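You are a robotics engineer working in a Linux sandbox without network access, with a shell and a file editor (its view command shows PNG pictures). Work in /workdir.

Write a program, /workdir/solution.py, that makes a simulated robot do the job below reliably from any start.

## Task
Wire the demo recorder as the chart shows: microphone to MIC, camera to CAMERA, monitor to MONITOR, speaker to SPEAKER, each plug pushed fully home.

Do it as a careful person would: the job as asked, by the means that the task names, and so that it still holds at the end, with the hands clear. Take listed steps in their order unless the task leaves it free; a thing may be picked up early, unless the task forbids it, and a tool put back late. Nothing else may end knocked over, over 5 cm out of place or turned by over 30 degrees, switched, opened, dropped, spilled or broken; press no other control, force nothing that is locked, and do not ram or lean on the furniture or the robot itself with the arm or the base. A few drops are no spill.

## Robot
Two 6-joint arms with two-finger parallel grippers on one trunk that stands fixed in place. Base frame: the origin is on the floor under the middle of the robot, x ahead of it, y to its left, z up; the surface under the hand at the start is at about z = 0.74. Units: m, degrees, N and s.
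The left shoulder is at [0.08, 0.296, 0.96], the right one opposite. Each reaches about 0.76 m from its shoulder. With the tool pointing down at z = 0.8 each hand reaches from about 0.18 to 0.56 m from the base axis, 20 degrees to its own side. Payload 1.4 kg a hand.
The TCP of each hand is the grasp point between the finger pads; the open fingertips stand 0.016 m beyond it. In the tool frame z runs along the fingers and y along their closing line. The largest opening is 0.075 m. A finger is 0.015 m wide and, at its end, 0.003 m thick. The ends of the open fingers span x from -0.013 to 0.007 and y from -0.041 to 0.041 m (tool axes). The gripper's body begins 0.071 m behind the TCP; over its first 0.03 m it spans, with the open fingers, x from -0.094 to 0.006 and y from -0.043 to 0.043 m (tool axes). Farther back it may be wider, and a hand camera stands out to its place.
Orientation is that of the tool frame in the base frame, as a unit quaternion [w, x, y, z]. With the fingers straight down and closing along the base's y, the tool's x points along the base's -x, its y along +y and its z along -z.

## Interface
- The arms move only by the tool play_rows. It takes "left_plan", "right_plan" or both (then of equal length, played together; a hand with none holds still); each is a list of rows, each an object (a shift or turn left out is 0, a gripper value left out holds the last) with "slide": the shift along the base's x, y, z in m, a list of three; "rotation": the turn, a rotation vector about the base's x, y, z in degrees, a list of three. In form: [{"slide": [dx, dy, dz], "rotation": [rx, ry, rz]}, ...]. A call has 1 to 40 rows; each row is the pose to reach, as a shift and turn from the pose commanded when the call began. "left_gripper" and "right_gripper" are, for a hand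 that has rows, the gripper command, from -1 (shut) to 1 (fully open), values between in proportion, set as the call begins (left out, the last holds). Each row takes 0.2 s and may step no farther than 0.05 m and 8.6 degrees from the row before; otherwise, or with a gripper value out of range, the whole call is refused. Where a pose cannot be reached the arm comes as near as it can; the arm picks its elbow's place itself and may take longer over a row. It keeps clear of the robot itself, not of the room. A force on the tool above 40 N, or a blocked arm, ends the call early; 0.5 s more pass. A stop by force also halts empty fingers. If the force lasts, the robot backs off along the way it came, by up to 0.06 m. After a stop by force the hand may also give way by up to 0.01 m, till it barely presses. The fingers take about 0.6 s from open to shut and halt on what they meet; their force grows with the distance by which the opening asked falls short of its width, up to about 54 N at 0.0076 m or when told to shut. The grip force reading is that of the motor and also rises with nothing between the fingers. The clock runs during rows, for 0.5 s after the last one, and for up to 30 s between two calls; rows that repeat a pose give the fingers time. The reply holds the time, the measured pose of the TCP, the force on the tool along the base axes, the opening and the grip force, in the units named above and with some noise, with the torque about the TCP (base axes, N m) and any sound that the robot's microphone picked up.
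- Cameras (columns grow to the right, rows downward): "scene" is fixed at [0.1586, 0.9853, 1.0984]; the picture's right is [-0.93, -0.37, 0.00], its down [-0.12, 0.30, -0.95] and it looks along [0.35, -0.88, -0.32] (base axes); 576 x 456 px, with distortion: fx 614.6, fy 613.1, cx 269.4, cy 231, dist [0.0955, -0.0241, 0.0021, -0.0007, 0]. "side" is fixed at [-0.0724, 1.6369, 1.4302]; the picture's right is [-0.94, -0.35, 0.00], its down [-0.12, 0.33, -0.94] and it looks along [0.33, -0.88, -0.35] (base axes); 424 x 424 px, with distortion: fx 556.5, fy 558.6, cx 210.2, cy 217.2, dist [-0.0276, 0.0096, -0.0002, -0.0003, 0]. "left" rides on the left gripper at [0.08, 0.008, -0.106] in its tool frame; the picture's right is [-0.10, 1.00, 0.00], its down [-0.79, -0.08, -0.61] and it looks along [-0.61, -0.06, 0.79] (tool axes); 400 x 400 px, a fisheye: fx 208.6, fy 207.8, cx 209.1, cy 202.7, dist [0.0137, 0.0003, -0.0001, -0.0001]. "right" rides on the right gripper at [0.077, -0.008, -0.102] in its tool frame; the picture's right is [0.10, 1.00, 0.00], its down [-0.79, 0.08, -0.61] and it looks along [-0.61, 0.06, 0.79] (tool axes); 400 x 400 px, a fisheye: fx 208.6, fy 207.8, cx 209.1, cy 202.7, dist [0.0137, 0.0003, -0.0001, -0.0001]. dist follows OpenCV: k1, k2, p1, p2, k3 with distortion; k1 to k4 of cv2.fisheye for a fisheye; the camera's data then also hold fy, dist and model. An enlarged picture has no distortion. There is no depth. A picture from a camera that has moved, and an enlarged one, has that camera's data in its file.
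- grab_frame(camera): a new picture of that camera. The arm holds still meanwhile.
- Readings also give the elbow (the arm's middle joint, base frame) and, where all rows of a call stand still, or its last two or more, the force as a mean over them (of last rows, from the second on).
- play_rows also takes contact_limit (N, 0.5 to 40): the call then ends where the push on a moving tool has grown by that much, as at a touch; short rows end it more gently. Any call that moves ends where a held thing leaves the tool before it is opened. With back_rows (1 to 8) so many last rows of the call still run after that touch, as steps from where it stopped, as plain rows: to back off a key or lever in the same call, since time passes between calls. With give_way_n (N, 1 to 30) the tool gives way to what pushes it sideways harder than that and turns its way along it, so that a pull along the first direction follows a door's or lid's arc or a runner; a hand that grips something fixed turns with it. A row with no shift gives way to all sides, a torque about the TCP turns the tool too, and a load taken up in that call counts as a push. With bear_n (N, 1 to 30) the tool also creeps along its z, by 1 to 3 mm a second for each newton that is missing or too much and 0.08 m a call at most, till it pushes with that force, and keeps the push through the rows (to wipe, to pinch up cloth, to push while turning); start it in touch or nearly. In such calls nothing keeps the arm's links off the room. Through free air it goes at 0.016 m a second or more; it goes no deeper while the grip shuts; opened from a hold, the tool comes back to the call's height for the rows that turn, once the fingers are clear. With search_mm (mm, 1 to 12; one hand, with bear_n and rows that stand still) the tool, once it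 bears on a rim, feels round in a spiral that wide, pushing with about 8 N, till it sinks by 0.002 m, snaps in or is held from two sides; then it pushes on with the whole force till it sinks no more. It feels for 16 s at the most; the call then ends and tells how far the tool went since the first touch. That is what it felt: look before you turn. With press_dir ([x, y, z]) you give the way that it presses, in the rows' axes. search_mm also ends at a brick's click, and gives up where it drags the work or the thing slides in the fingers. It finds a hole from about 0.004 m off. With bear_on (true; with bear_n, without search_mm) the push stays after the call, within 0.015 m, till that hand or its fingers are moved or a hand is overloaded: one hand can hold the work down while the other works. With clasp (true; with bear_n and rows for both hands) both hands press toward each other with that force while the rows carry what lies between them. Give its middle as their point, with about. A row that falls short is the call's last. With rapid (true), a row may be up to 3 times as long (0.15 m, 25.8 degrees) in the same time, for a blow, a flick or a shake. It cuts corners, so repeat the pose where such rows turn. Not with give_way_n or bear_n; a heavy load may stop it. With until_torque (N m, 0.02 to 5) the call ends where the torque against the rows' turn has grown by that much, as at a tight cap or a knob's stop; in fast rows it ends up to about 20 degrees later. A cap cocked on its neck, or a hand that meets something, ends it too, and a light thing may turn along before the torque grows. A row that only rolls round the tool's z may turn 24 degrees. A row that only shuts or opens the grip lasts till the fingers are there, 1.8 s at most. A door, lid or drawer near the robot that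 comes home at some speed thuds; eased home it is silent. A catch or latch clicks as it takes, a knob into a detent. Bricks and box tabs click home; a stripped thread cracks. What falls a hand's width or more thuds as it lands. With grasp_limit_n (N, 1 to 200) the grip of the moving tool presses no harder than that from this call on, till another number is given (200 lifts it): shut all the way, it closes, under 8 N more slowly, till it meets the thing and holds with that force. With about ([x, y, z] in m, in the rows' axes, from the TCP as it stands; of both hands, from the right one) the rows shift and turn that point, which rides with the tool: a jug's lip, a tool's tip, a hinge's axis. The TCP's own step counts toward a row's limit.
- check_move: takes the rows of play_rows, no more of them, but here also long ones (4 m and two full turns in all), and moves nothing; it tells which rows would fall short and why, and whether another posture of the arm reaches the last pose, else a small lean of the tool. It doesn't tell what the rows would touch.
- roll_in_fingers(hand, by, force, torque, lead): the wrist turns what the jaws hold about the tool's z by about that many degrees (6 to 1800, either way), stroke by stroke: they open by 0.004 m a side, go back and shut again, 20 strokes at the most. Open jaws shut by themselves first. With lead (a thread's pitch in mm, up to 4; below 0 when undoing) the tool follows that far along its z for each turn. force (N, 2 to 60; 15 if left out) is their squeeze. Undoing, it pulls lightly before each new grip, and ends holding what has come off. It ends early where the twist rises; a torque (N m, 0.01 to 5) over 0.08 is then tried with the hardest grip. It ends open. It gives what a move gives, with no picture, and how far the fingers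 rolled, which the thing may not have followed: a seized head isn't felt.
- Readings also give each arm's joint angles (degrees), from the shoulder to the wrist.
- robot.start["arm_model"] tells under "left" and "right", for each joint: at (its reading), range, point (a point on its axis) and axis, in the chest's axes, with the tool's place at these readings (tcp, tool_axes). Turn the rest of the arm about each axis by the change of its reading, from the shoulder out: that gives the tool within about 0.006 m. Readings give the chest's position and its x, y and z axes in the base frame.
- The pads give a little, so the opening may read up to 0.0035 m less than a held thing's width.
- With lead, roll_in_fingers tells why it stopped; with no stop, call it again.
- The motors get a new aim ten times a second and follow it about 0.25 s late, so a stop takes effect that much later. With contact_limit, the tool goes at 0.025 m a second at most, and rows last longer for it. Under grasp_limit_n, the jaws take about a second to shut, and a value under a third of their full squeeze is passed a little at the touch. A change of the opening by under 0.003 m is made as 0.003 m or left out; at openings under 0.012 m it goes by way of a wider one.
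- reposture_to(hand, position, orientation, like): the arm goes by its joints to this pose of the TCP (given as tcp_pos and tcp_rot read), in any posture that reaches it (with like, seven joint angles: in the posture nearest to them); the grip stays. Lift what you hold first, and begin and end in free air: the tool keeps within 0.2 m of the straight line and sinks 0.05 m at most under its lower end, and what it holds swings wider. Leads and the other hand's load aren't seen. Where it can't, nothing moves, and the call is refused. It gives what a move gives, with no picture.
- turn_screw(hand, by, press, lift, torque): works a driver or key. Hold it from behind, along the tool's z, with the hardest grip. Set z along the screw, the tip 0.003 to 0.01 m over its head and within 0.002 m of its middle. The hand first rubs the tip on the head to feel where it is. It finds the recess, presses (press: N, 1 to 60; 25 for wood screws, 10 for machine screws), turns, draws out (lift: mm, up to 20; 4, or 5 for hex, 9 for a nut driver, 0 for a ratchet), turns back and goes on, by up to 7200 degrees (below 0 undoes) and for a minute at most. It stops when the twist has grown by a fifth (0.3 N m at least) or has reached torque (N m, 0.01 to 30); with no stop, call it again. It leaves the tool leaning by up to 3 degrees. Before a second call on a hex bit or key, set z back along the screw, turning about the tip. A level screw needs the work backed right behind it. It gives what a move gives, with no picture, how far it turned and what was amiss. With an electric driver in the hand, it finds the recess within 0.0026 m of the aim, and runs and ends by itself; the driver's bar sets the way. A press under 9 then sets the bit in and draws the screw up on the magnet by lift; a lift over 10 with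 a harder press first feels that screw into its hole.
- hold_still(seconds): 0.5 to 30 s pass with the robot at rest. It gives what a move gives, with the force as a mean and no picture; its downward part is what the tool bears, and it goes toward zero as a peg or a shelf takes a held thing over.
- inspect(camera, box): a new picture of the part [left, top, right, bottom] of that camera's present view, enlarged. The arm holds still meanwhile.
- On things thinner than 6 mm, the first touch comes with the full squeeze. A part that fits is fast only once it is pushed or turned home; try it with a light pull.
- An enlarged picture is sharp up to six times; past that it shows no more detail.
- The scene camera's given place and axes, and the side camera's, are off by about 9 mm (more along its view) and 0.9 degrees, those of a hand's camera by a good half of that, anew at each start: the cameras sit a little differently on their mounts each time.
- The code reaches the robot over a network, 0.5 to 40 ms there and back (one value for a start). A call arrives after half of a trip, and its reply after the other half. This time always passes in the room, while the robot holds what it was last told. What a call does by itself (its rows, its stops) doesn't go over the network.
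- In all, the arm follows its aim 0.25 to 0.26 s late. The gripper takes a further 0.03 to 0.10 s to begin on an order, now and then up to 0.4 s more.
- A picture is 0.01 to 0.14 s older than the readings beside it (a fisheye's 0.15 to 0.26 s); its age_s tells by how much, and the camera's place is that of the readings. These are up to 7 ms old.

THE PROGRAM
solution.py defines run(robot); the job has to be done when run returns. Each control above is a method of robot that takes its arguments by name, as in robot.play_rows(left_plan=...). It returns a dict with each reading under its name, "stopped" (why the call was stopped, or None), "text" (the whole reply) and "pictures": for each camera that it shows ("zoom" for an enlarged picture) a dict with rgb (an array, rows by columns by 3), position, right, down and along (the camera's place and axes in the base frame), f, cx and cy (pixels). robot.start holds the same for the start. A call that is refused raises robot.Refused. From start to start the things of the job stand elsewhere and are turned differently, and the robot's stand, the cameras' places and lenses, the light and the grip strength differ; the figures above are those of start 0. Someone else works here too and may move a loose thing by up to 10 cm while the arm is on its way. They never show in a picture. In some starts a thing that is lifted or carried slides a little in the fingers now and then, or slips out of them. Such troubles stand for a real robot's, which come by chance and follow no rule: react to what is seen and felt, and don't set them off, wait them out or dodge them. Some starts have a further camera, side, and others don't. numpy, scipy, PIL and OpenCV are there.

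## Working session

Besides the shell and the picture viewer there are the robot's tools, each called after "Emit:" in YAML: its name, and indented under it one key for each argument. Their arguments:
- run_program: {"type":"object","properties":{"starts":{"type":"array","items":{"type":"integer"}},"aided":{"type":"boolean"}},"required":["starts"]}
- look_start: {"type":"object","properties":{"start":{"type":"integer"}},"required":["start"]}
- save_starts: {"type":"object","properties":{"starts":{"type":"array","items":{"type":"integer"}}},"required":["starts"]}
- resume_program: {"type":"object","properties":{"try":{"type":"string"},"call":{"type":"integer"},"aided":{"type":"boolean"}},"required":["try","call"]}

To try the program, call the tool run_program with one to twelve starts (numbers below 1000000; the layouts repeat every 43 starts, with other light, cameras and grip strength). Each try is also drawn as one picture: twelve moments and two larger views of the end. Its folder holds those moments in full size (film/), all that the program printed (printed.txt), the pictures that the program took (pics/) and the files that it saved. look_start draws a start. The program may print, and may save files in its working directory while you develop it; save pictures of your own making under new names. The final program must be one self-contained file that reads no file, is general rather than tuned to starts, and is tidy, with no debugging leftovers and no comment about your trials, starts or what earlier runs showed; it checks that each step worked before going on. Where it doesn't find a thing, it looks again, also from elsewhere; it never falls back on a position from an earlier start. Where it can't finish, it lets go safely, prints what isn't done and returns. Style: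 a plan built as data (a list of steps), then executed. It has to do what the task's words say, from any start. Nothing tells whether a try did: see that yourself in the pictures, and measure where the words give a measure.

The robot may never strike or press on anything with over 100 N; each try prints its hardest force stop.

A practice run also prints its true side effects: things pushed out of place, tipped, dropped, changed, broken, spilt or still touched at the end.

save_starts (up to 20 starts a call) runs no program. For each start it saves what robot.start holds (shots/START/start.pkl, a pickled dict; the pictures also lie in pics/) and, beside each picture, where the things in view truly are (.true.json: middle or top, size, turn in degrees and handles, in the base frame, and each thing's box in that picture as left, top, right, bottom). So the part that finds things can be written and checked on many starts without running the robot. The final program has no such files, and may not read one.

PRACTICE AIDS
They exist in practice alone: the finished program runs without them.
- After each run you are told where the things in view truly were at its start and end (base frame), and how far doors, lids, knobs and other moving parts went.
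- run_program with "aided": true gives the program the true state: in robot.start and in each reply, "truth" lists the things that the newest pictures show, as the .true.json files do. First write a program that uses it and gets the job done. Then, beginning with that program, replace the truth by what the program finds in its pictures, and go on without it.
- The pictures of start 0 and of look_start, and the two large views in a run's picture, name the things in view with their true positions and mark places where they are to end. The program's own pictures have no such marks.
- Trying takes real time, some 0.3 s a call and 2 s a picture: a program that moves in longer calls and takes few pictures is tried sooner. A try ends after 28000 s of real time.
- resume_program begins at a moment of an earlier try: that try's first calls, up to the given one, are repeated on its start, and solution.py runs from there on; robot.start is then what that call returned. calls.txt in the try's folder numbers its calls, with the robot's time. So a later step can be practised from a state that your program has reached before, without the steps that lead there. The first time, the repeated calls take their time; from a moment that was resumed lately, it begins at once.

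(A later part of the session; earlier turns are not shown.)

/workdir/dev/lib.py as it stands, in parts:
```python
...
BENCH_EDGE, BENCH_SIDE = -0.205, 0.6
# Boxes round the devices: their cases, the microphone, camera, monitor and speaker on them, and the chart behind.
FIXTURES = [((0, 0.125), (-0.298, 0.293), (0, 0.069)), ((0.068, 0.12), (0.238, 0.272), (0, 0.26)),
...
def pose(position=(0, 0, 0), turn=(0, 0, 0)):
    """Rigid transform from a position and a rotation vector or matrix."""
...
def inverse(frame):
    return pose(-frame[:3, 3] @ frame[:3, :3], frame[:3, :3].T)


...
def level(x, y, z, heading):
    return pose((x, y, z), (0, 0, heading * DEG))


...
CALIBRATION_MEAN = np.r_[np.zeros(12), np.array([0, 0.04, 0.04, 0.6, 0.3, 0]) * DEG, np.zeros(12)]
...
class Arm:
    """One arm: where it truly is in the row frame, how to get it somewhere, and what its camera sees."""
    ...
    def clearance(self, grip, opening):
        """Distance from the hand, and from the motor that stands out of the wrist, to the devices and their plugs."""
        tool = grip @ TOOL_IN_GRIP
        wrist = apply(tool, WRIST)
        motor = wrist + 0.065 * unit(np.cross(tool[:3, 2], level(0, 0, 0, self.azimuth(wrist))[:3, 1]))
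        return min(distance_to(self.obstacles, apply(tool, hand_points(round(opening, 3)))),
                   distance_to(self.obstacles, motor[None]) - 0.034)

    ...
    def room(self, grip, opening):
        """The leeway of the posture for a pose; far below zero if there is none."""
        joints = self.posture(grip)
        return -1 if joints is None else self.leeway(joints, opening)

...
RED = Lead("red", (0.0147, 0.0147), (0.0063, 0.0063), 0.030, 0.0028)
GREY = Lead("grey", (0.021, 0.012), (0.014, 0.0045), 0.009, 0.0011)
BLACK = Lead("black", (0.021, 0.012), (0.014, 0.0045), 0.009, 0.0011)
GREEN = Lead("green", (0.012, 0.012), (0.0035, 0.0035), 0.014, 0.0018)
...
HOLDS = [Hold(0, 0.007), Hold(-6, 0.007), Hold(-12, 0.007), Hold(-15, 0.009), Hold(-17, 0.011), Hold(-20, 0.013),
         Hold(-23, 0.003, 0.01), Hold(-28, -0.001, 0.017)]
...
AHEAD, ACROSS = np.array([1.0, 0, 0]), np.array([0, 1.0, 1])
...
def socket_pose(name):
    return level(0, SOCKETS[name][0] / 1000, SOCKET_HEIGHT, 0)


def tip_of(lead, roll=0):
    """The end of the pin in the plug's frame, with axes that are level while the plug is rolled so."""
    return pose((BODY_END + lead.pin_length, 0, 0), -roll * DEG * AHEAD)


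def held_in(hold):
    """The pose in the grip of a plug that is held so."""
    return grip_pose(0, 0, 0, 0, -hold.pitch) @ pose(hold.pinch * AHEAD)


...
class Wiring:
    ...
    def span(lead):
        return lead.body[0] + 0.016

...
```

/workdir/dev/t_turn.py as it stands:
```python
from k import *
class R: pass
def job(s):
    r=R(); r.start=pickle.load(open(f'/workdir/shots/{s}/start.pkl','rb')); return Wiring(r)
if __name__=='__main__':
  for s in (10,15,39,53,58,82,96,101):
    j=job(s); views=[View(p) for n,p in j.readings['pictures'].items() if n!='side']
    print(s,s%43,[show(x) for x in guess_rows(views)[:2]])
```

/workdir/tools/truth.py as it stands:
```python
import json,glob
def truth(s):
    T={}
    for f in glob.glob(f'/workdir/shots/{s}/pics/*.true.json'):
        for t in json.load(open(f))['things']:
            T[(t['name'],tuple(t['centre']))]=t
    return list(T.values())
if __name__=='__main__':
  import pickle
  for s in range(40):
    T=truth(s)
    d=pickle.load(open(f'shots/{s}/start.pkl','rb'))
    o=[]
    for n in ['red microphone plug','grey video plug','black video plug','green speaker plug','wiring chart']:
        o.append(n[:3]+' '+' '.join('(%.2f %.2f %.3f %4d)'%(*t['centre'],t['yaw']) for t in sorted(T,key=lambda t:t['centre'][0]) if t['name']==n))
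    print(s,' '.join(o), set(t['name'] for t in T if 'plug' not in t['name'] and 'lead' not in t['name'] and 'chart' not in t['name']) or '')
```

View /workdir/runs/051_start302/film.png

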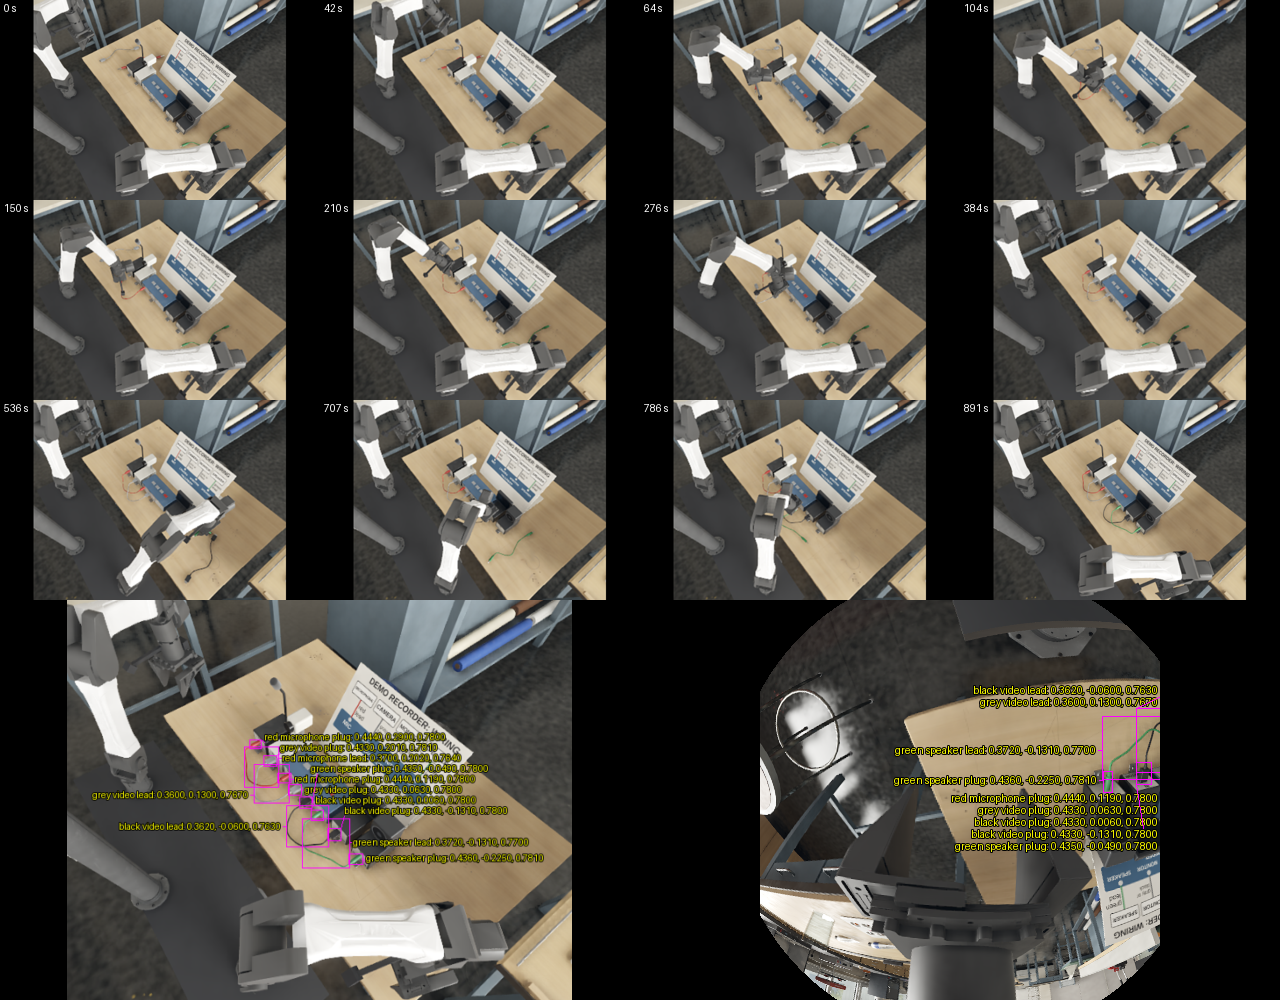

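```bash
cd /workdir && for s in 302 303; do ls runs/051_start$s/pics | grep zoom.png | tail -14 | tr '\n' ' '; echo; done; cat runs/051_start302/pics/689_zoom.json; echo; tail -130 runs/051_start302/calls.txt | awk '{printf "%s:%s:%s ",$1,$2,substr($4,1,5)}'
```

```text
510_zoom.png 518_zoom.png 527_zoom.png 564_zoom.png 567_zoom.png 572_zoom.png 585_zoom.png 589_zoom.png 594_zoom.png 631_zoom.png 634_zoom.png 642_zoom.png 648_zoom.png 689_zoom.png 
470_zoom.png 478_zoom.png 487_zoom.png 532_zoom.png 538_zoom.png 542_zoom.png 559_zoom.png 564_zoom.png 569_zoom.png 604_zoom.png 607_zoom.png 615_zoom.png 623_zoom.png 663_zoom.png 
{"position": [0.2684, -0.2269, 0.9329], "right": [-0.0325, 0.9995, 0.0055], "down": [0.6121, 0.0155, 0.7907], "along": [0.7902, 0.0291, -0.6122], "f": 939.4, "cx": 217.4, "cy": 296.7, "age_s": 0.2}
508:706.9:grab_ 509:708.8:play_ 510:710.3:play_ 511:712.3:play_ 512:714.2:play_ 513:715.8:play_ 514:715.8:grab_ 515:715.9:inspe 516:719.1:play_ 517:719.1:grab_ 518:719.9:inspe 519:721.7:play_ 520:721.9:check 521:724.2:play_ 522:724.3:grab_ 523:724.4:inspe 524:724.5:check 525:726.6:play_ 526:728.1:play_ 527:729.9:play_ 528:735.8:play_ 529:737.7:play_ 530:739.3:play_ 531:741.2:play_ 532:746.6:play_ 533:748.6:play_ 534:748.6:grab_ 535:749.4:inspe 536:751.2:play_ 537:757.3:play_ 538:757.3:grab_ 539:757.4:inspe 540:760.5:play_ 541:762.0:play_ 542:763.8:play_ 543:771.6:play_ 544:771.7:inspe 545:776.5:play_ 546:778.3:play_ 547:778.3:grab_ 548:780.1:play_ 549:780.1:grab_ 550:782.6:play_ 551:782.6:grab_ 552:783.8:play_ 553:786.1:play_ 554:787.9:play_ 555:787.9:grab_ 556:789.7:play_ 557:789.8:grab_ 558:792.2:play_ 559:792.2:grab_ 560:793.4:play_ 561:793.5:grab_ 562:794.7:play_ 563:794.7:grab_ 564:796.0:play_ 565:796.0:grab_ 566:797.4:play_ 567:797.5:grab_ 568:800.9:play_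 569:801.0:grab_ 570:804.4:play_ 571:804.5:grab_ 572:805.9:play_ 573:805.9:grab_ 574:807.5:play_ 575:809.1:play_ 576:811.0:play_ 577:813.2:play_ 578:815.0:play_ 579:815.0:grab_ 580:815.1:inspe 581:818.1:play_ 582:818.2:grab_ 583:818.9:inspe 584:820.7:play_ 585:820.8:check 586:820.8:check 587:820.9:check 588:821.0:check 589:826.1:play_ 590:826.1:grab_ 591:826.2:inspe 592:828.5:play_ 593:830.0:play_ 594:831.8:play_ 595:837.2:play_ 596:837.2:inspe 597:842.1:play_ 598:843.9:play_ 599:843.9:grab_ 600:845.7:play_ 601:845.7:grab_ 602:848.1:play_ 603:848.1:grab_ 604:849.4:play_ 605:851.6:play_ 606:853.3:play_ 607:853.4:grab_ 608:855.2:play_ 609:855.2:grab_ 610:857.6:play_ 611:857.6:grab_ 612:858.9:play_ 613:858.9:grab_ 614:860.1:play_ 615:860.1:grab_ 616:861.4:play_ 617:861.4:grab_ 618:862.7:play_ 619:862.7:grab_ 620:866.2:play_ 621:866.2:grab_ 622:869.7:play_ 623:869.7:grab_ 624:873.2:play_ 625:873.2:grab_ 626:876.6:play_ 627:876.7:grab_ 628:878.1:play_ 629:878.1:grab_ 630:880.2:play_ 631:881.7:play_ 632:883.7:play_ 633:885.9:play_ 634:887.4:play_ 635:887.4:grab_ 636:887.5:inspe 637:891.4:play_ 
```

```bash
cd /workdir && python3 - <<'EOF'
import cv2,numpy as np
ims=[cv2.imread(p) for p in ('runs/051_start302/pics/631_zoom.png','runs/051_start303/pics/604_zoom.png','runs/051_start302/pics/689_zoom.png')]
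ims=[cv2.resize(i[::-1,::-1],(620,620),interpolation=cv2.INTER_CUBIC) for i in ims]
cv2.imwrite('out/m1.png',np.hstack(ims))
EOF
```

```text
(no output)
```

View /workdir/out/m1.png

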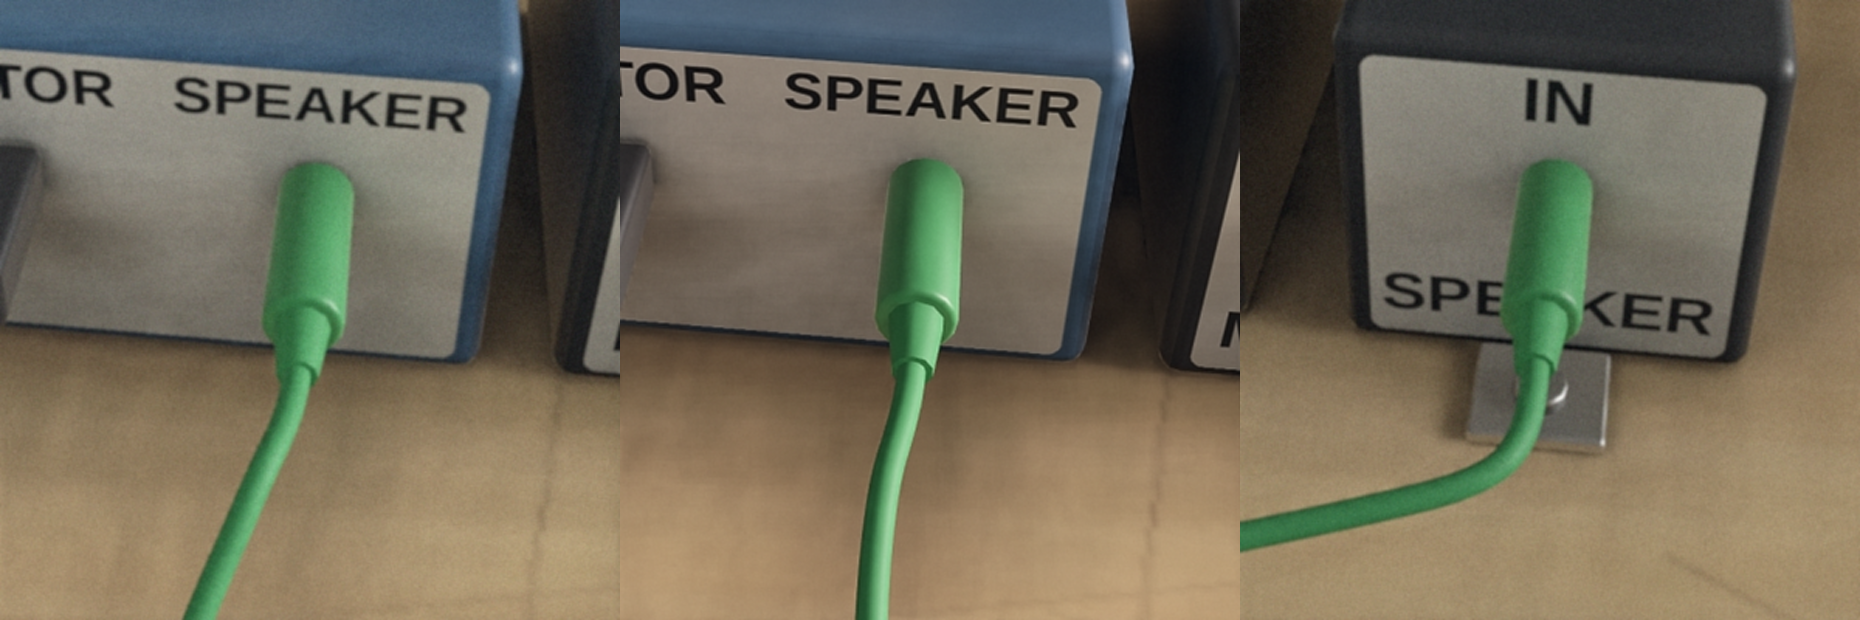

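```bash
cd /workdir && cat dev/t_map.py | head -50; cat dev/t_seq.py | head -70; cat dev/trace.py | head -90
```

```text
from t_turn import *
import multiprocessing as mp
ROW=level(0.364,0.343,0.74,45)
def turned(s=15):
    j=job(s)
    for a in j.arms.values(): a.row=ROW
    j.row=ROW
    return j
j=turned()
def seed(arm,grip):
    az=np.arctan2(*(apply(ROW,grip[:3,3])-arm.chain.points[0])[1::-1])
    return np.array([-az,30*DEG,80*DEG,60*DEG,90*DEG,0])
def ok(arm,grip,spare=0.004):
    return arm.reach(grip,seed(arm,grip),spare) is not None
def cell(a):
    name,x,y,pitches,z=a; arm=j.arms[name]
    good=[h for h in range(-180,180,15) if any(ok(arm,grip_pose(x,y,z,h,p)) for p in pitches)]
    if not good: return '.'
    runs=[];s=good[0];p=s
    for h in good[1:]+[999]:
        if h!=p+15: runs.append(f'{s}:{p}'); s=h
        p=h
    return ','.join(runs)
if __name__=='__main__':
    name=sys.argv[1]; pitches=eval(sys.argv[2]); xs=eval(sys.argv[3]); ys=eval(sys.argv[4]); z=float(sys.argv[5]) if len(sys.argv)>5 else 0.007
    with mp.Pool(8) as P: r=P.map(cell,[(name,x/1000,y/1000,pitches,z) for y in ys for x in xs])
    print('     '+''.join('%-17d'%x for x in xs))
    for i,y in enumerate(ys): print('%4d '%y+''.join('%-17s'%c for c in r[i*len(xs):(i+1)*len(xs)]))
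# kinematic dry run of the left-handed plan with perception stubbed
from t_g import *
import os, lib, replay, glob, time
def put(arm,joints):
    T=arm.chain.forward(joints)[0]; r=arm.readings
    r[arm.name+'_tcp_pos']=T[:3,3]; r[arm.name+'_tcp_rot']=np.roll(Rotation.from_matrix(T[:3,:3]).as_quat(),1)
    q=np.zeros(7); q[arm.chain.used]=joints/DEG; r[arm.name+'_joint angles']=q
def S(T): 
    h,d,r=Rotation.from_matrix(T[:3,:3]).as_euler('ZYX',degrees=True); return '(%d %d %d|%d %d %d)'%(*np.round(T[:3,3]*1000),round(h),round(-d),round(r))
def why(arm,goals,stride=0.016):
    stops=[arm.numbers(arm.grip)]; q=arm.joints; o=[]
    for goal in map(arm.numbers,goals):
        length=max(np.linalg.norm((goal-stops[-1])[:3]),0.27*DEG*np.linalg.norm((goal-stops[-1])[3:]))
        stops+=list(np.linspace(stops[-1],goal,int(length/stride)+2)[1:])
    for st in stops[1:]:
        g=grip_pose(*st); q,miss=arm.joints_for(g,q); c,l=arm.clearance(g,arm.opening),arm.leeway(q,arm.opening)
        if miss>0.0005 or c<0.012 or l<0: o.append('%s miss %.1f clear %.0f lee %.0f %s'%(S(g),miss*1e3,c*1e3,l*1e3,(q/DEG).round()))
    return 'WHY '+' / '.join(o[:4])
def dry(args):
    s,seed,verbose=args; out=[]
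    def say(*a):
        if verbose: out.append(' '.join(map(str,a)))
    j=turned(s); rng=np.random.default_rng(seed); W={'plug':None,'lead':None}
    snaps=sorted(glob.glob('/workdir/runs/03[36]_start*/snap_speaker.pkl'))
    if seed:
        d=pickle.load(open(snaps[seed%len(snaps)],'rb'))
        for n,a in j.arms.items():
            a.state=d['arms'][n]['state'].copy(); a.state[STAND]=np.r_[rng.normal(0,0.005,3),np.array([0,0,rng.normal(0,1)])*DEG]
            # keep the mean of the tilt out, so that the row stays level with the stand
    def drive(arm,path,touching=False,opening=None,**k):
        if arm.carried is not None and len(path)>12: say('    path',*[S(arm.model(q)(arm.state)@GRIP_IN_TOOL) for q in path[::max(1,len(path)//7)]],'lee %.0f'%(1e3*min(arm.leeway(q,arm.opening) for q in path)))
        put(arm,path[-1])
        if opening is not None: arm.readings[arm.name+'_width']=opening
    Arm.drive=drive
    Arm.locate=lambda *a,**k:True
    Arm.zoom=lambda *a,**k:None; Arm.look=lambda *a,**k:None; Arm.hidden=lambda *a,**k:None; Arm.register=lambda *a,**k:True
    Arm.calibrate_fingertips=lambda a:(say('  tips',S(a.grip)),True)[1]
    Arm.relax=lambda a:None
    Arm.confirms=lambda a,p:True
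    def so(arm,o,**k): arm.carried=None; arm.readings[arm.name+'_width']=o or W['lead'].body[0]-0.0014
    Arm.set_opening=so
    lib.fit_lying=lambda v,l,p,*a,**k:(p,1.0)
    lib.fit_plug=lambda v,l,p,*a,**k:(p,1.0)
    if not hasattr(Arm,'_go'): Arm._go=Arm.go
    def go(arm,*g,**k):
        if len(g)>4: say('  go',*map(S,g))
        try: return Arm._go(arm,*g,**k)
        except Trouble: out.append(why(arm,g)); raise
    Arm.go=go
    if not hasattr(Arm,'_tr'): Arm._tr=Arm.travel
    def travel(arm,g,*a,**k):
        try: return Arm._tr(arm,g,*a,**k)
        except Trouble: out.append('noway %s>%s %s'%(S(arm.grip),S(g),(arm.joints/DEG).round())); raise
    Arm.travel=travel
    P=plugs(s); loose={l:P[l][0] for l in P}
    def find_plug(arm,lead,side,first,usual):
        W['lead']=lead; p=loose[lead]
        for place in (j.last_seen.get(lead,usual),p[:2,3]): j.look_down(arm,*place,0.1)
        say('  look',S(arm.grip),'at',S(p)); return p
    j.find_plug=find_plug
    def take(arm,lead,plug,grip):
        say('  take',S(grip),'room %.0f'%(1000*arm.room(grip,j.span(lead)))); Wiring.take(j,arm,lead,plug,grip); W['flip']=180*(plug[:2,0]@grip[:2,0]<0)
    j.take=take
    def lay_down(arm,lead):
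        g=arm.grip; loose[lead]=resting(lead,*g[:2,3],heading_of(g)+W['flip']); say('  lay',S(g)); Wiring.lay_down(j,arm,lead)
    j.lay_down=lay_down
    def insert(arm,step,hold,held):
        j.carry(arm,step,hold); f=arm.grip; W['v']=1; tip=held@tip_of(step.lead,hold.roll); c=socket_pose(step.socket)[:3,3]; o=[]
        for up in (0.01,0):
            for dist in (0.026,0.016,0.006): j.stand_off(arm,tip,c+(-dist,0,up)); o.append('%d'%round(np.arcsin((arm.grip@tip)[2,0])/DEG))


# ======================= development tracing (not part of the final program)
import pickle, time, os, traceback, functools as _ft
np.set_printoptions(suppress=True, linewidth=200, precision=1)
_LOG = open('trace.txt', 'w'); KEEP = []; _R = {}
def say(*a): print('%4d' % len(_R['r'].log), *a, file=_LOG, flush=True)
def show(T): return 'None' if T is None else '(%.1f %.1f %.1f | %.1f %.1f %.1f)' % (*T[:3, 3] * 1000, *Rotation.from_matrix(T[:3, :3]).as_euler('ZYX', degrees=True))
def g6(d): return d * [1e3, 1e3, 1e3, 57.3, 57.3, 57.3]
class Recorder:
    def __init__(self, robot, offset=0):
        self._r = robot; self.start = robot.start; self.Refused = robot.Refused; self.log = [None] * offset
    def __getattr__(self, name):
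        f = getattr(self._r, name)
        def call(**k):
            r = f(**k); self.log.append((name, k, {a: b for a, b in r.items() if a != 'pictures'}))
            odd = [l for l in r.get('text', '').split('\n') if l and not l.startswith(('clock', 'left_', 'right_', 'chest')) and 'joints allow' not in l and not l.startswith('stops so far')]
            if odd and name not in ('grab_frame', 'inspect', 'check_move'): say('   [%s]' % name, ' | '.join(odd))
            return r
        return call
def keep(tag, view, **k):
    d = dict(view.__dict__); d['rgb'] = cv2.imencode('.jpg', np.uint8(view.rgb), [cv2.IMWRITE_JPEG_QUALITY, 97, cv2.IMWRITE_JPEG_SAMPLING_FACTOR, cv2.IMWRITE_JPEG_SAMPLING_FACTOR_444])[1]
    if 'hidden' in k: k['hidden'] = np.packbits(k['hidden'])
    KEEP.append(dict(tag=tag, call=len(_R['r'].log), view=d, **k)); return len(KEEP) - 1
def wrap_(owner, name, after=None, before=None):
    f = owner[name] if isinstance(owner, dict) else getattr(owner, name)
    @_ft.wraps(f)
    def g(*a, **k):
        _R.setdefault('stack', []).append(name)
        try:
            c = before(*a, **k) if before else None
            r = f(*a, **k)
            if after: after(r, c, *a, **k)
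            return r
        except Trouble as t:
            if not getattr(t, 'said', 0): say('!!', '/'.join(_R['stack']), t); t.said = 1
            raise
        finally: _R['stack'].pop()
    if isinstance(owner, dict): owner[name] = g
    else: setattr(owner, name, g)
def caller(): return _R['stack'][-2] if len(_R['stack']) > 1 else ''
def _fit(r, c, view, lead, guess, spread, hidden, *a, **k):
    i = keep(caller(), view, P=r[0], guess=guess, lead=lead.colour, hidden=hidden, spread=spread)
    say('  fit#%d' % i, caller(), show(r[0]), 'q %.2f' % r[1], 'rel', show(inverse(guess) @ r[0]))
def _spot(r, c, view, lead, hidden):
    i = keep('spot', view, P=r[0][1] if r else None, lead=lead.colour, hidden=hidden); say('  spot#%d' % i, [('%.2f' % s, '%.0f %.0f %.0f' % (*P[:2, 3] * 1000, heading_of(P))) for s, P in r])
def _reg(r, c, arm, view, *a, **k):
    d = g6(gap(arm.grip, c))
    if not r and caller() not in ('survey', 'take', 'crossed') or caller() in ('find_devices', 'calibrate') or r and k.get('bent') and caller() != 'grip_under_load': say('  reg#%d' % keep('reg', view, hidden=arm.hidden(view, 0.0)), caller(), r, d)
def scene(tag='scene'):
    keep(tag, View(_R['r'].grab_frame(camera='scene')['pictures']['scene']))
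def snap(job, name):
    d = dict(job.__dict__); d.pop('robot'); d['calls'] = len(_R['r'].log)
    d['arms'] = {n: {k: (dict(v.__dict__) if k == 'chain' else v) for k, v in a.__dict__.items() if k != 'robot'} for n, a in job.arms.items()}
    d['turns'] = Counter(); d['done'] = list(_R.get('done', [])); d['plugged'] = [l.colour for l in job.plugged]; d['lodged'] = [s.socket for s in job.lodged]; d['lifts'] = {k.colour: v for k, v in job.lifts.items()}; d['last_seen'] = {k.colour: v for k, v in job.last_seen.items()}
    if not os.path.exists(f'snap_{name}.pkl'): pickle.dump(d, open(f'snap_{name}.pkl', 'wb'))
def restore(job, path):
    d = pickle.load(open(path, 'rb')); _R['r'].log = [None] * d.pop('calls')
    for n, v in d['arms'].items():
        c = Chain.__new__(Chain); c.__dict__.update(v['chain']); v['chain'] = c
        a = Arm.__new__(Arm); a.__dict__.update(v); a.robot = _R['r']; d['arms'][n] = a
    _R['done'] = d.pop('done'); PLAN = [s for s in (LEFT_HANDED_PLAN if d['row'][1, 0] > 0.4 else TWO_HANDED_PLAN) if isinstance(s, Connect)]; d['plugged'] = {s.lead for s in PLAN if s.lead.colour in d['plugged']}; d['lodged'] = {s for s in PLAN if s.socket in d['lodged']}; d['last_seen'] = {s.lead: d['last_seen'][s.lead.colour] for s in PLAN if s.lead.colour in d['last_seen']}
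    d['lifts'] = Counter({s.lead: d.get('lifts', {}).get(s.lead.colour, 0) for s in PLAN})
    d.setdefault('cramped', False); d.setdefault('turns', Counter()); d.setdefault('from_behind', False); [(a.__dict__.setdefault('carried', None), a.__dict__.setdefault('adrift', False)) for a in d['arms'].values()]; d.setdefault('tipping', globals().get('TIP', 1)); job.__dict__.update(d); job.robot = _R['r']
G = globals()
wrap_(G, 'fit_plug', _fit); wrap_(G, 'spot_plugs', _spot)
wrap_(G, 'guess_rows', lambda r, c, *v: say('  rows', [show(x) for x in r]))
wrap_(Arm, 'register', _reg, lambda arm, *a, **k: arm.grip)
wrap_(Arm, 'calibrate_fingertips', lambda r, c, arm: say('  tips', r, g6(arm.state[MOUNT])))
for n in ('go', 'travel', 'grip_under_load'): wrap_(Arm, n)
def _lag(r, c, arm, path, touching=False, **k):
    d = (path[-1] - arm.joints) / DEG
    if not touching and abs(d).max() > 2.2: say('  LAG', '/'.join(_R['stack'][-4:]), d, arm.reading('force'))
wrap_(Arm, 'drive', _lag)
wrap_(Wiring, 'tip_over', lambda r, c, job, arm, *a: (say(' tipped', show(arm.grip)), keep('tipped', arm.look())))
for n in ('find_devices', 'identify', 'survey', 'look_down', 'insert', 'carry', 'lay_down', 'let_go', 'park', 'push_again', 'connect', 'fetch', 'stand_off'): wrap_(Wiring, n)
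wrap_(Wiring, 'see_hold', lambda r, c, *a: say(' hold', show(r)))
wrap_(Wiring, 'measure_hold')
wrap_(Wiring, 'crossed', lambda r, c, *a: say(' crossed', r))
wrap_(Wiring, 'in_the_way', lambda r, c, *a: say(' in the way', r))
wrap_(Wiring, 'lay_aside', lambda r, c, job, arm, lead, p: (say(' laid aside', show(arm.grip)), job.survey(arm, lead, (-0.05, arm.side * 0.45), 0.17)))
wrap_(Wiring, 'seen_in_socket', lambda r, c, *a: say(' in socket', show(r)))
wrap_(Wiring, 'calibrate', lambda r, c, job, arm: (say('calibrated', arm.name, 'row', show(job.row)), snap(job, 'cal_' + arm.name)))
def nm(step): return getattr(step, 'socket', 'fetch_' + step.lead.colour)
wrap_(Wiring, 'carry_out', lambda r, c, job, step: (say('DONE' if isinstance(step, Connect) else 'FETCHED', nm(step)), _R.setdefault('done', []).append(nm(step))), lambda job, step: (say('== step', nm(step)), snap(job, nm(step))))
wrap_(Wiring, 'choose_hold', lambda r, c, job, arm, step, depth: say(' use', r, 'room %.1f' % (1000 * arm.room(socket_pose(step.socket) @ pose(depth * AHEAD) @ inverse(held_in(r) @ tip_of(step.lead, r.roll)), job.span(step.lead)))))
wrap_(Wiring, 'lay_out', lambda r, c, job, arm, *a: (say(' laid out', show(arm.grip)), scene()))
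wrap_(Wiring, 'find_plug', lambda r, c, *a: say(' plug', show(r)))
wrap_(Wiring, 'take', lambda r, c, job, arm, lead, plug, grip: say(' took at', show(grip), 'w %.1f' % (arm.opening * 1000)))
wrap_(Wiring, 'turn_round', lambda r, c, job, arm, *a: say(' laid', show(arm.grip)))
```

```bash
cd /workdir/dev && sed -n 70,120p t_seq.py; cat t_g.py t_turn.py | head -40; sed -n 90,140p trace.py; cat > t_right.py <<'EOF'
from t_g import *
import lib
Arm.confirms=lambda a,p:True
Arm.narrow=lambda a,o:None
def at(y0,turn):
    j=job(15); row=level(0,0,0,turn)@level(0.5,y0,0.74,0)
    for a in j.arms.values(): a.row=row; a.state=CALIBRATION_MEAN.copy()
    j.row=row; return j
for name,y0,turn,socks in (('left',-0.015,45,(('microphone',RED,(-18,-23)),('camera',GREY,(0,)),('MIC',RED,(0,-18,18)))),
                           ('right',-0.015,-45,(('speaker',GREEN,(18,23,0,-18)),('monitor',BLACK,(0,)),('SPEAKER',GREEN,(0,18,-18)))),
                           ('right',0.035,-45,(('speaker',GREEN,(18,23,0,-18)),('monitor',BLACK,(0,)),('SPEAKER',GREEN,(0,18,-18))))):
    j=at(y0,turn); arm=j.arms[name]; print(name,y0,j.row[:2,3])
    for s,lead,rolls in socks:
        o=[]
        for h in HOLDS:
            if h.short>0.6*lead.pin_length: continue
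            best=max((min((arm.room(g,j.span(lead)) if arm.clearance(g,j.span(lead))>-0.004 else -1) for g in (socket_pose(s)@pose(e*AHEAD)@inverse(held_in(h)@tip_of(lead,r)) for e in (-0.006,lead.pin_length-h.short))),r) for r in rolls)
            o.append('%d:%.0f(%d)'%(h.pitch,best[0]*1000,best[1]))
        print('  ',s,*o)
EOF
OMP_NUM_THREADS=1 python3 t_right.py
```

```text
            for dist in (0.026,0.016,0.006): j.stand_off(arm,tip,c+(-dist,0,up)); o.append('%d'%round(np.arcsin((arm.grip@tip)[2,0])/DEG))
        r=arm.room(pose(c-0.003*AHEAD)@inverse(tip),arm.opening)
        say('  front',S(f),tuple(hold),*o,'room %.1f'%(r*1000))
        if r<0.004: out.append('TIGHT %s %.1f'%(step.socket,r*1000))
        if hold.pitch<-17 : out.append('%s:%d'%(step.socket,hold.pitch))
        W['depth']=step.lead.pin_length-hold.short; j.lodged.add(step)
        put(arm,arm.joints_for(pose(c+W['depth']*AHEAD)@inverse(tip),arm.joints)[0])
        y=c[1]+(-0.25 if step.first else 0); loose[step.lead]=resting(step.lead,-0.085 if y>-0.1 else -0.12,y,-95)
    j.insert=insert
    def seen(arm,step):
        if Wiring.seen_in_socket(j,arm,step) is None: out.append('UNSEEN')
        say('  check',S(arm.grip)); return socket_pose(step.socket)@pose((W['depth']-step.lead.pin_length-BODY_END,0,0))
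    j.seen_in_socket=seen; j.feel=lambda arm,tip:arm.grip@tip
    def press(arm,step,hold,tip,seen_):
        say('  again',tuple(hold),'room %.1f'%(1000*arm.room(arm.grip,j.span(step.lead)))); W['depth']=step.lead.pin_length-hold.short
    j.press_home=press
    def recover(arm,step): raise RuntimeError(sys.exc_info()[1])
    j.recover=recover
    def park(arm): Wiring.park(j,arm); say('  park',arm.name,S(arm.grip)) if abs(arm.tool_read[1,3])>0.38 else out.append('NOPARK')
    j.park=park
    plan=j.choose_plan()
    for step in [p for p in plan if not os.environ.get('ONLY') or os.environ['ONLY']==type(p).__name__]:
        nm=getattr(step,'socket','fetch '+step.lead.colour); say(nm); t=time.process_time()
        try: j.carry_out(step)
        except (RuntimeError,Trouble) as e:
            import traceback; c=e.__context__ or e
            out.append('FAIL %s %s %s'%(nm,e,'/'.join(f.name for f in traceback.extract_tb(c.__traceback__)[1:])))
            if isinstance(step,Fetch): loose[step.lead]=resting(step.lead,*LANES[step.hand].line[:2],90)
            else: j.plugged.add(step.lead); loose[step.lead]=resting(step.lead,-0.1,socket_pose(step.socket)[1,3]-0.25,-95)
            arm=j.arms[step.hand]; put(arm,arm.joints_for(arm.nearest(-0.12,-0.1,0.15,0,-20),arm.chain.facing(apply(ROW,(-0.12,-0.1,0.15))))[0])
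        say('  cpu %.0f'%(time.process_time()-t))
    for a in j.arms.values(): j.park(a)
    return '%d/%d '%(s,seed)+('\n' if verbose else '; ').join(out)
if __name__=='__main__':
    if len(sys.argv)>2: print(dry((int(sys.argv[1]),int(sys.argv[2]),True)))
    else:
        [print(dry((s,k,False)),flush=True) for k in range(*eval(sys.argv[1])) for s in (10,15,39)]
from t_map import *
from truth import truth
L={'red':RED,'grey':GREY,'black':BLACK,'green':GREEN}
def plugs(s):
    out={}
    for t in truth(s):
        if 'plug' in t['name']:
            lead=L[t['name'].split()[0]]; h=wrap(t['yaw']+45)
            c=apply(inverse(ROW),t['centre']); P=level(*c,h)@pose((-(lead.pin_length-0.01)/2,0,0))
            out.setdefault(lead,[]).append(P)
    return {l:sorted(v,key=lambda P:P[0,3]) for l,v in out.items()}
if __name__=='__main__':
  for s in (10,15,39):
    for lead,Ps in plugs(s).items():
        print(s,lead.colour,[show(P)[:-10] for P in Ps])
        for name in ('left','right'):
            if name=='right' and lead in(RED,GREY): continue
            arm=j.arms[name]; P=Ps[0]; found=[]
            for along in (0.012,0,-0.006,-0.014):
              for pitch in (-45,-32,-24,-17,-12,0,6,12,17,22):
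                for roll in (0,12,-12):
                  sk=[k for k in (0,7,-7,14,-14,21,-21,32,-32,45,-45) if (lambda g: ok(arm,g,0.003) and arm.clearance(g,lead.body[0]+0.016)>0.004)(on_bench(grip_pose(*apply(P,(along,0,0))[:2],0,heading_of(P)+180+k,pitch,roll),lead.body[0]+0.016))]
                  if sk: found.append((abs(sk[0])+2*abs(roll)+abs(along)*500+2*max(0,pitch),along,pitch,roll,sk[0]))
            print('     ',name,[f[1:] for f in sorted(found)[:5]])
from k import *
class R: pass
def job(s):
    r=R(); r.start=pickle.load(open(f'/workdir/shots/{s}/start.pkl','rb')); return Wiring(r)
if __name__=='__main__':
  for s in (10,15,39,53,58,82,96,101):
    j=job(s); views=[View(p) for n,p in j.readings['pictures'].items() if n!='side']
    print(s,s%43,[show(x) for x in guess_rows(views)[:2]])
wrap_(Wiring, 'turn_round', lambda r, c, job, arm, *a: say(' laid', show(arm.grip)))
wrap_(Wiring, 'recover', None, lambda job, arm, step: (say(' recover w %.1f' % (arm.opening * 1000)), keep('recover', arm.look())))
wrap_(Wiring, 'push', lambda r, c, job, arm, tip, seen, places, forces: _R.update(push='F %.0f f %s w %.1f' % (np.max(forces), arm.reading('force').round(), arm.opening * 1000) + (' from %s' % ((seen[:3, 3] - places[0]) * 1000) if caller() == 'touch' else '')))
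wrap_(Wiring, 'feel', lambda r, c, *a: say('  ' + caller(), show(r), _R.pop('push', '')))
for n in ('enter', 'press_home', 'touch'): wrap_(Wiring, n)
RESUME = globals().get('RESUME')
_choose = Wiring.choose_plan
def _plan(self):
    plan = (LEFT_HANDED_PLAN if self.row[1, 0] > 0.4 else TWO_HANDED_PLAN) if RESUME else _choose(self)
    say('plan of', len(plan))
    return [s for s in plan if nm(s) not in _R.get('done', [])][:globals().get('STEPS', 99)]
Wiring.choose_plan = _plan
_init = Wiring.__init__
def _new(self, robot):
    if RESUME: restore(self, RESUME)
    else: _init(self, robot)
    _R['job'] = self
Wiring.__init__ = _new
_run = run
def run(robot):
    _R['r'] = robot = Recorder(robot); t0 = time.time()
    try: _run(robot)
    except Exception: traceback.print_exc(file=_LOG); raise
    finally:
        say('real %.0f s cpu %.0f s' % (time.time() - t0, time.process_time()))
        pickle.dump(KEEP, open('keep.pkl', 'wb')); pickle.dump(robot.log, open('log.pkl', 'wb'))
class GiveUp(Exception): pass
_recover = Wiring.recover
def _rec(self, arm, step):
    _R['nrec'] = _R.get('nrec', 0) + 1
    _recover(self, arm, step)
    if _R['nrec'] >= globals().get('GIVE_UP', 999): say('GIVING UP'); raise GiveUp()
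Wiring.recover = _rec
_run2 = run
def run(robot):
    with suppress(GiveUp): _run2(robot)
left -0.015 [0.36 0.34]
   microphone 0:-35(-18) -6:-21(-18) -12:-8(-18) -15:-2(-18) -17:2(-18) -20:8(-18) -23:16(-18) -28:29(-23)
   camera 0:-30(0) -6:-15(0) -12:-1(0) -15:6(0) -17:10(0) -20:16(0)
   MIC 0:-5(18) -6:3(18) -12:15(18) -15:21(18) -17:25(18) -20:32(18) -23:45(18) -28:60(18)
right -0.015 [ 0.34 -0.36]
   speaker 0:-8(23) -6:1(23) -12:13(23) -15:19(23) -17:22(23) -20:29(23)
   monitor 0:-27(0) -6:-12(0) -12:2(0) -15:9(0) -17:14(0) -20:19(0)
   SPEAKER 0:-18(-18) -6:-9(-18) -12:7(-18) -15:14(-18) -17:19(-18) -20:26(-18)
right 0.035 [ 0.38 -0.33]
   speaker 0:-27(0) -6:-12(0) -12:2(0) -15:9(0) -17:10(-18) -20:12(-18)
   monitor 0:-27(0) -6:-12(0) -12:2(0) -15:9(0) -17:14(0) -20:20(0)
   SPEAKER 0:17(-18) -6:26(-18) -12:38(-18) -15:44(-18) -17:47(-18) -20:54(-18)
```

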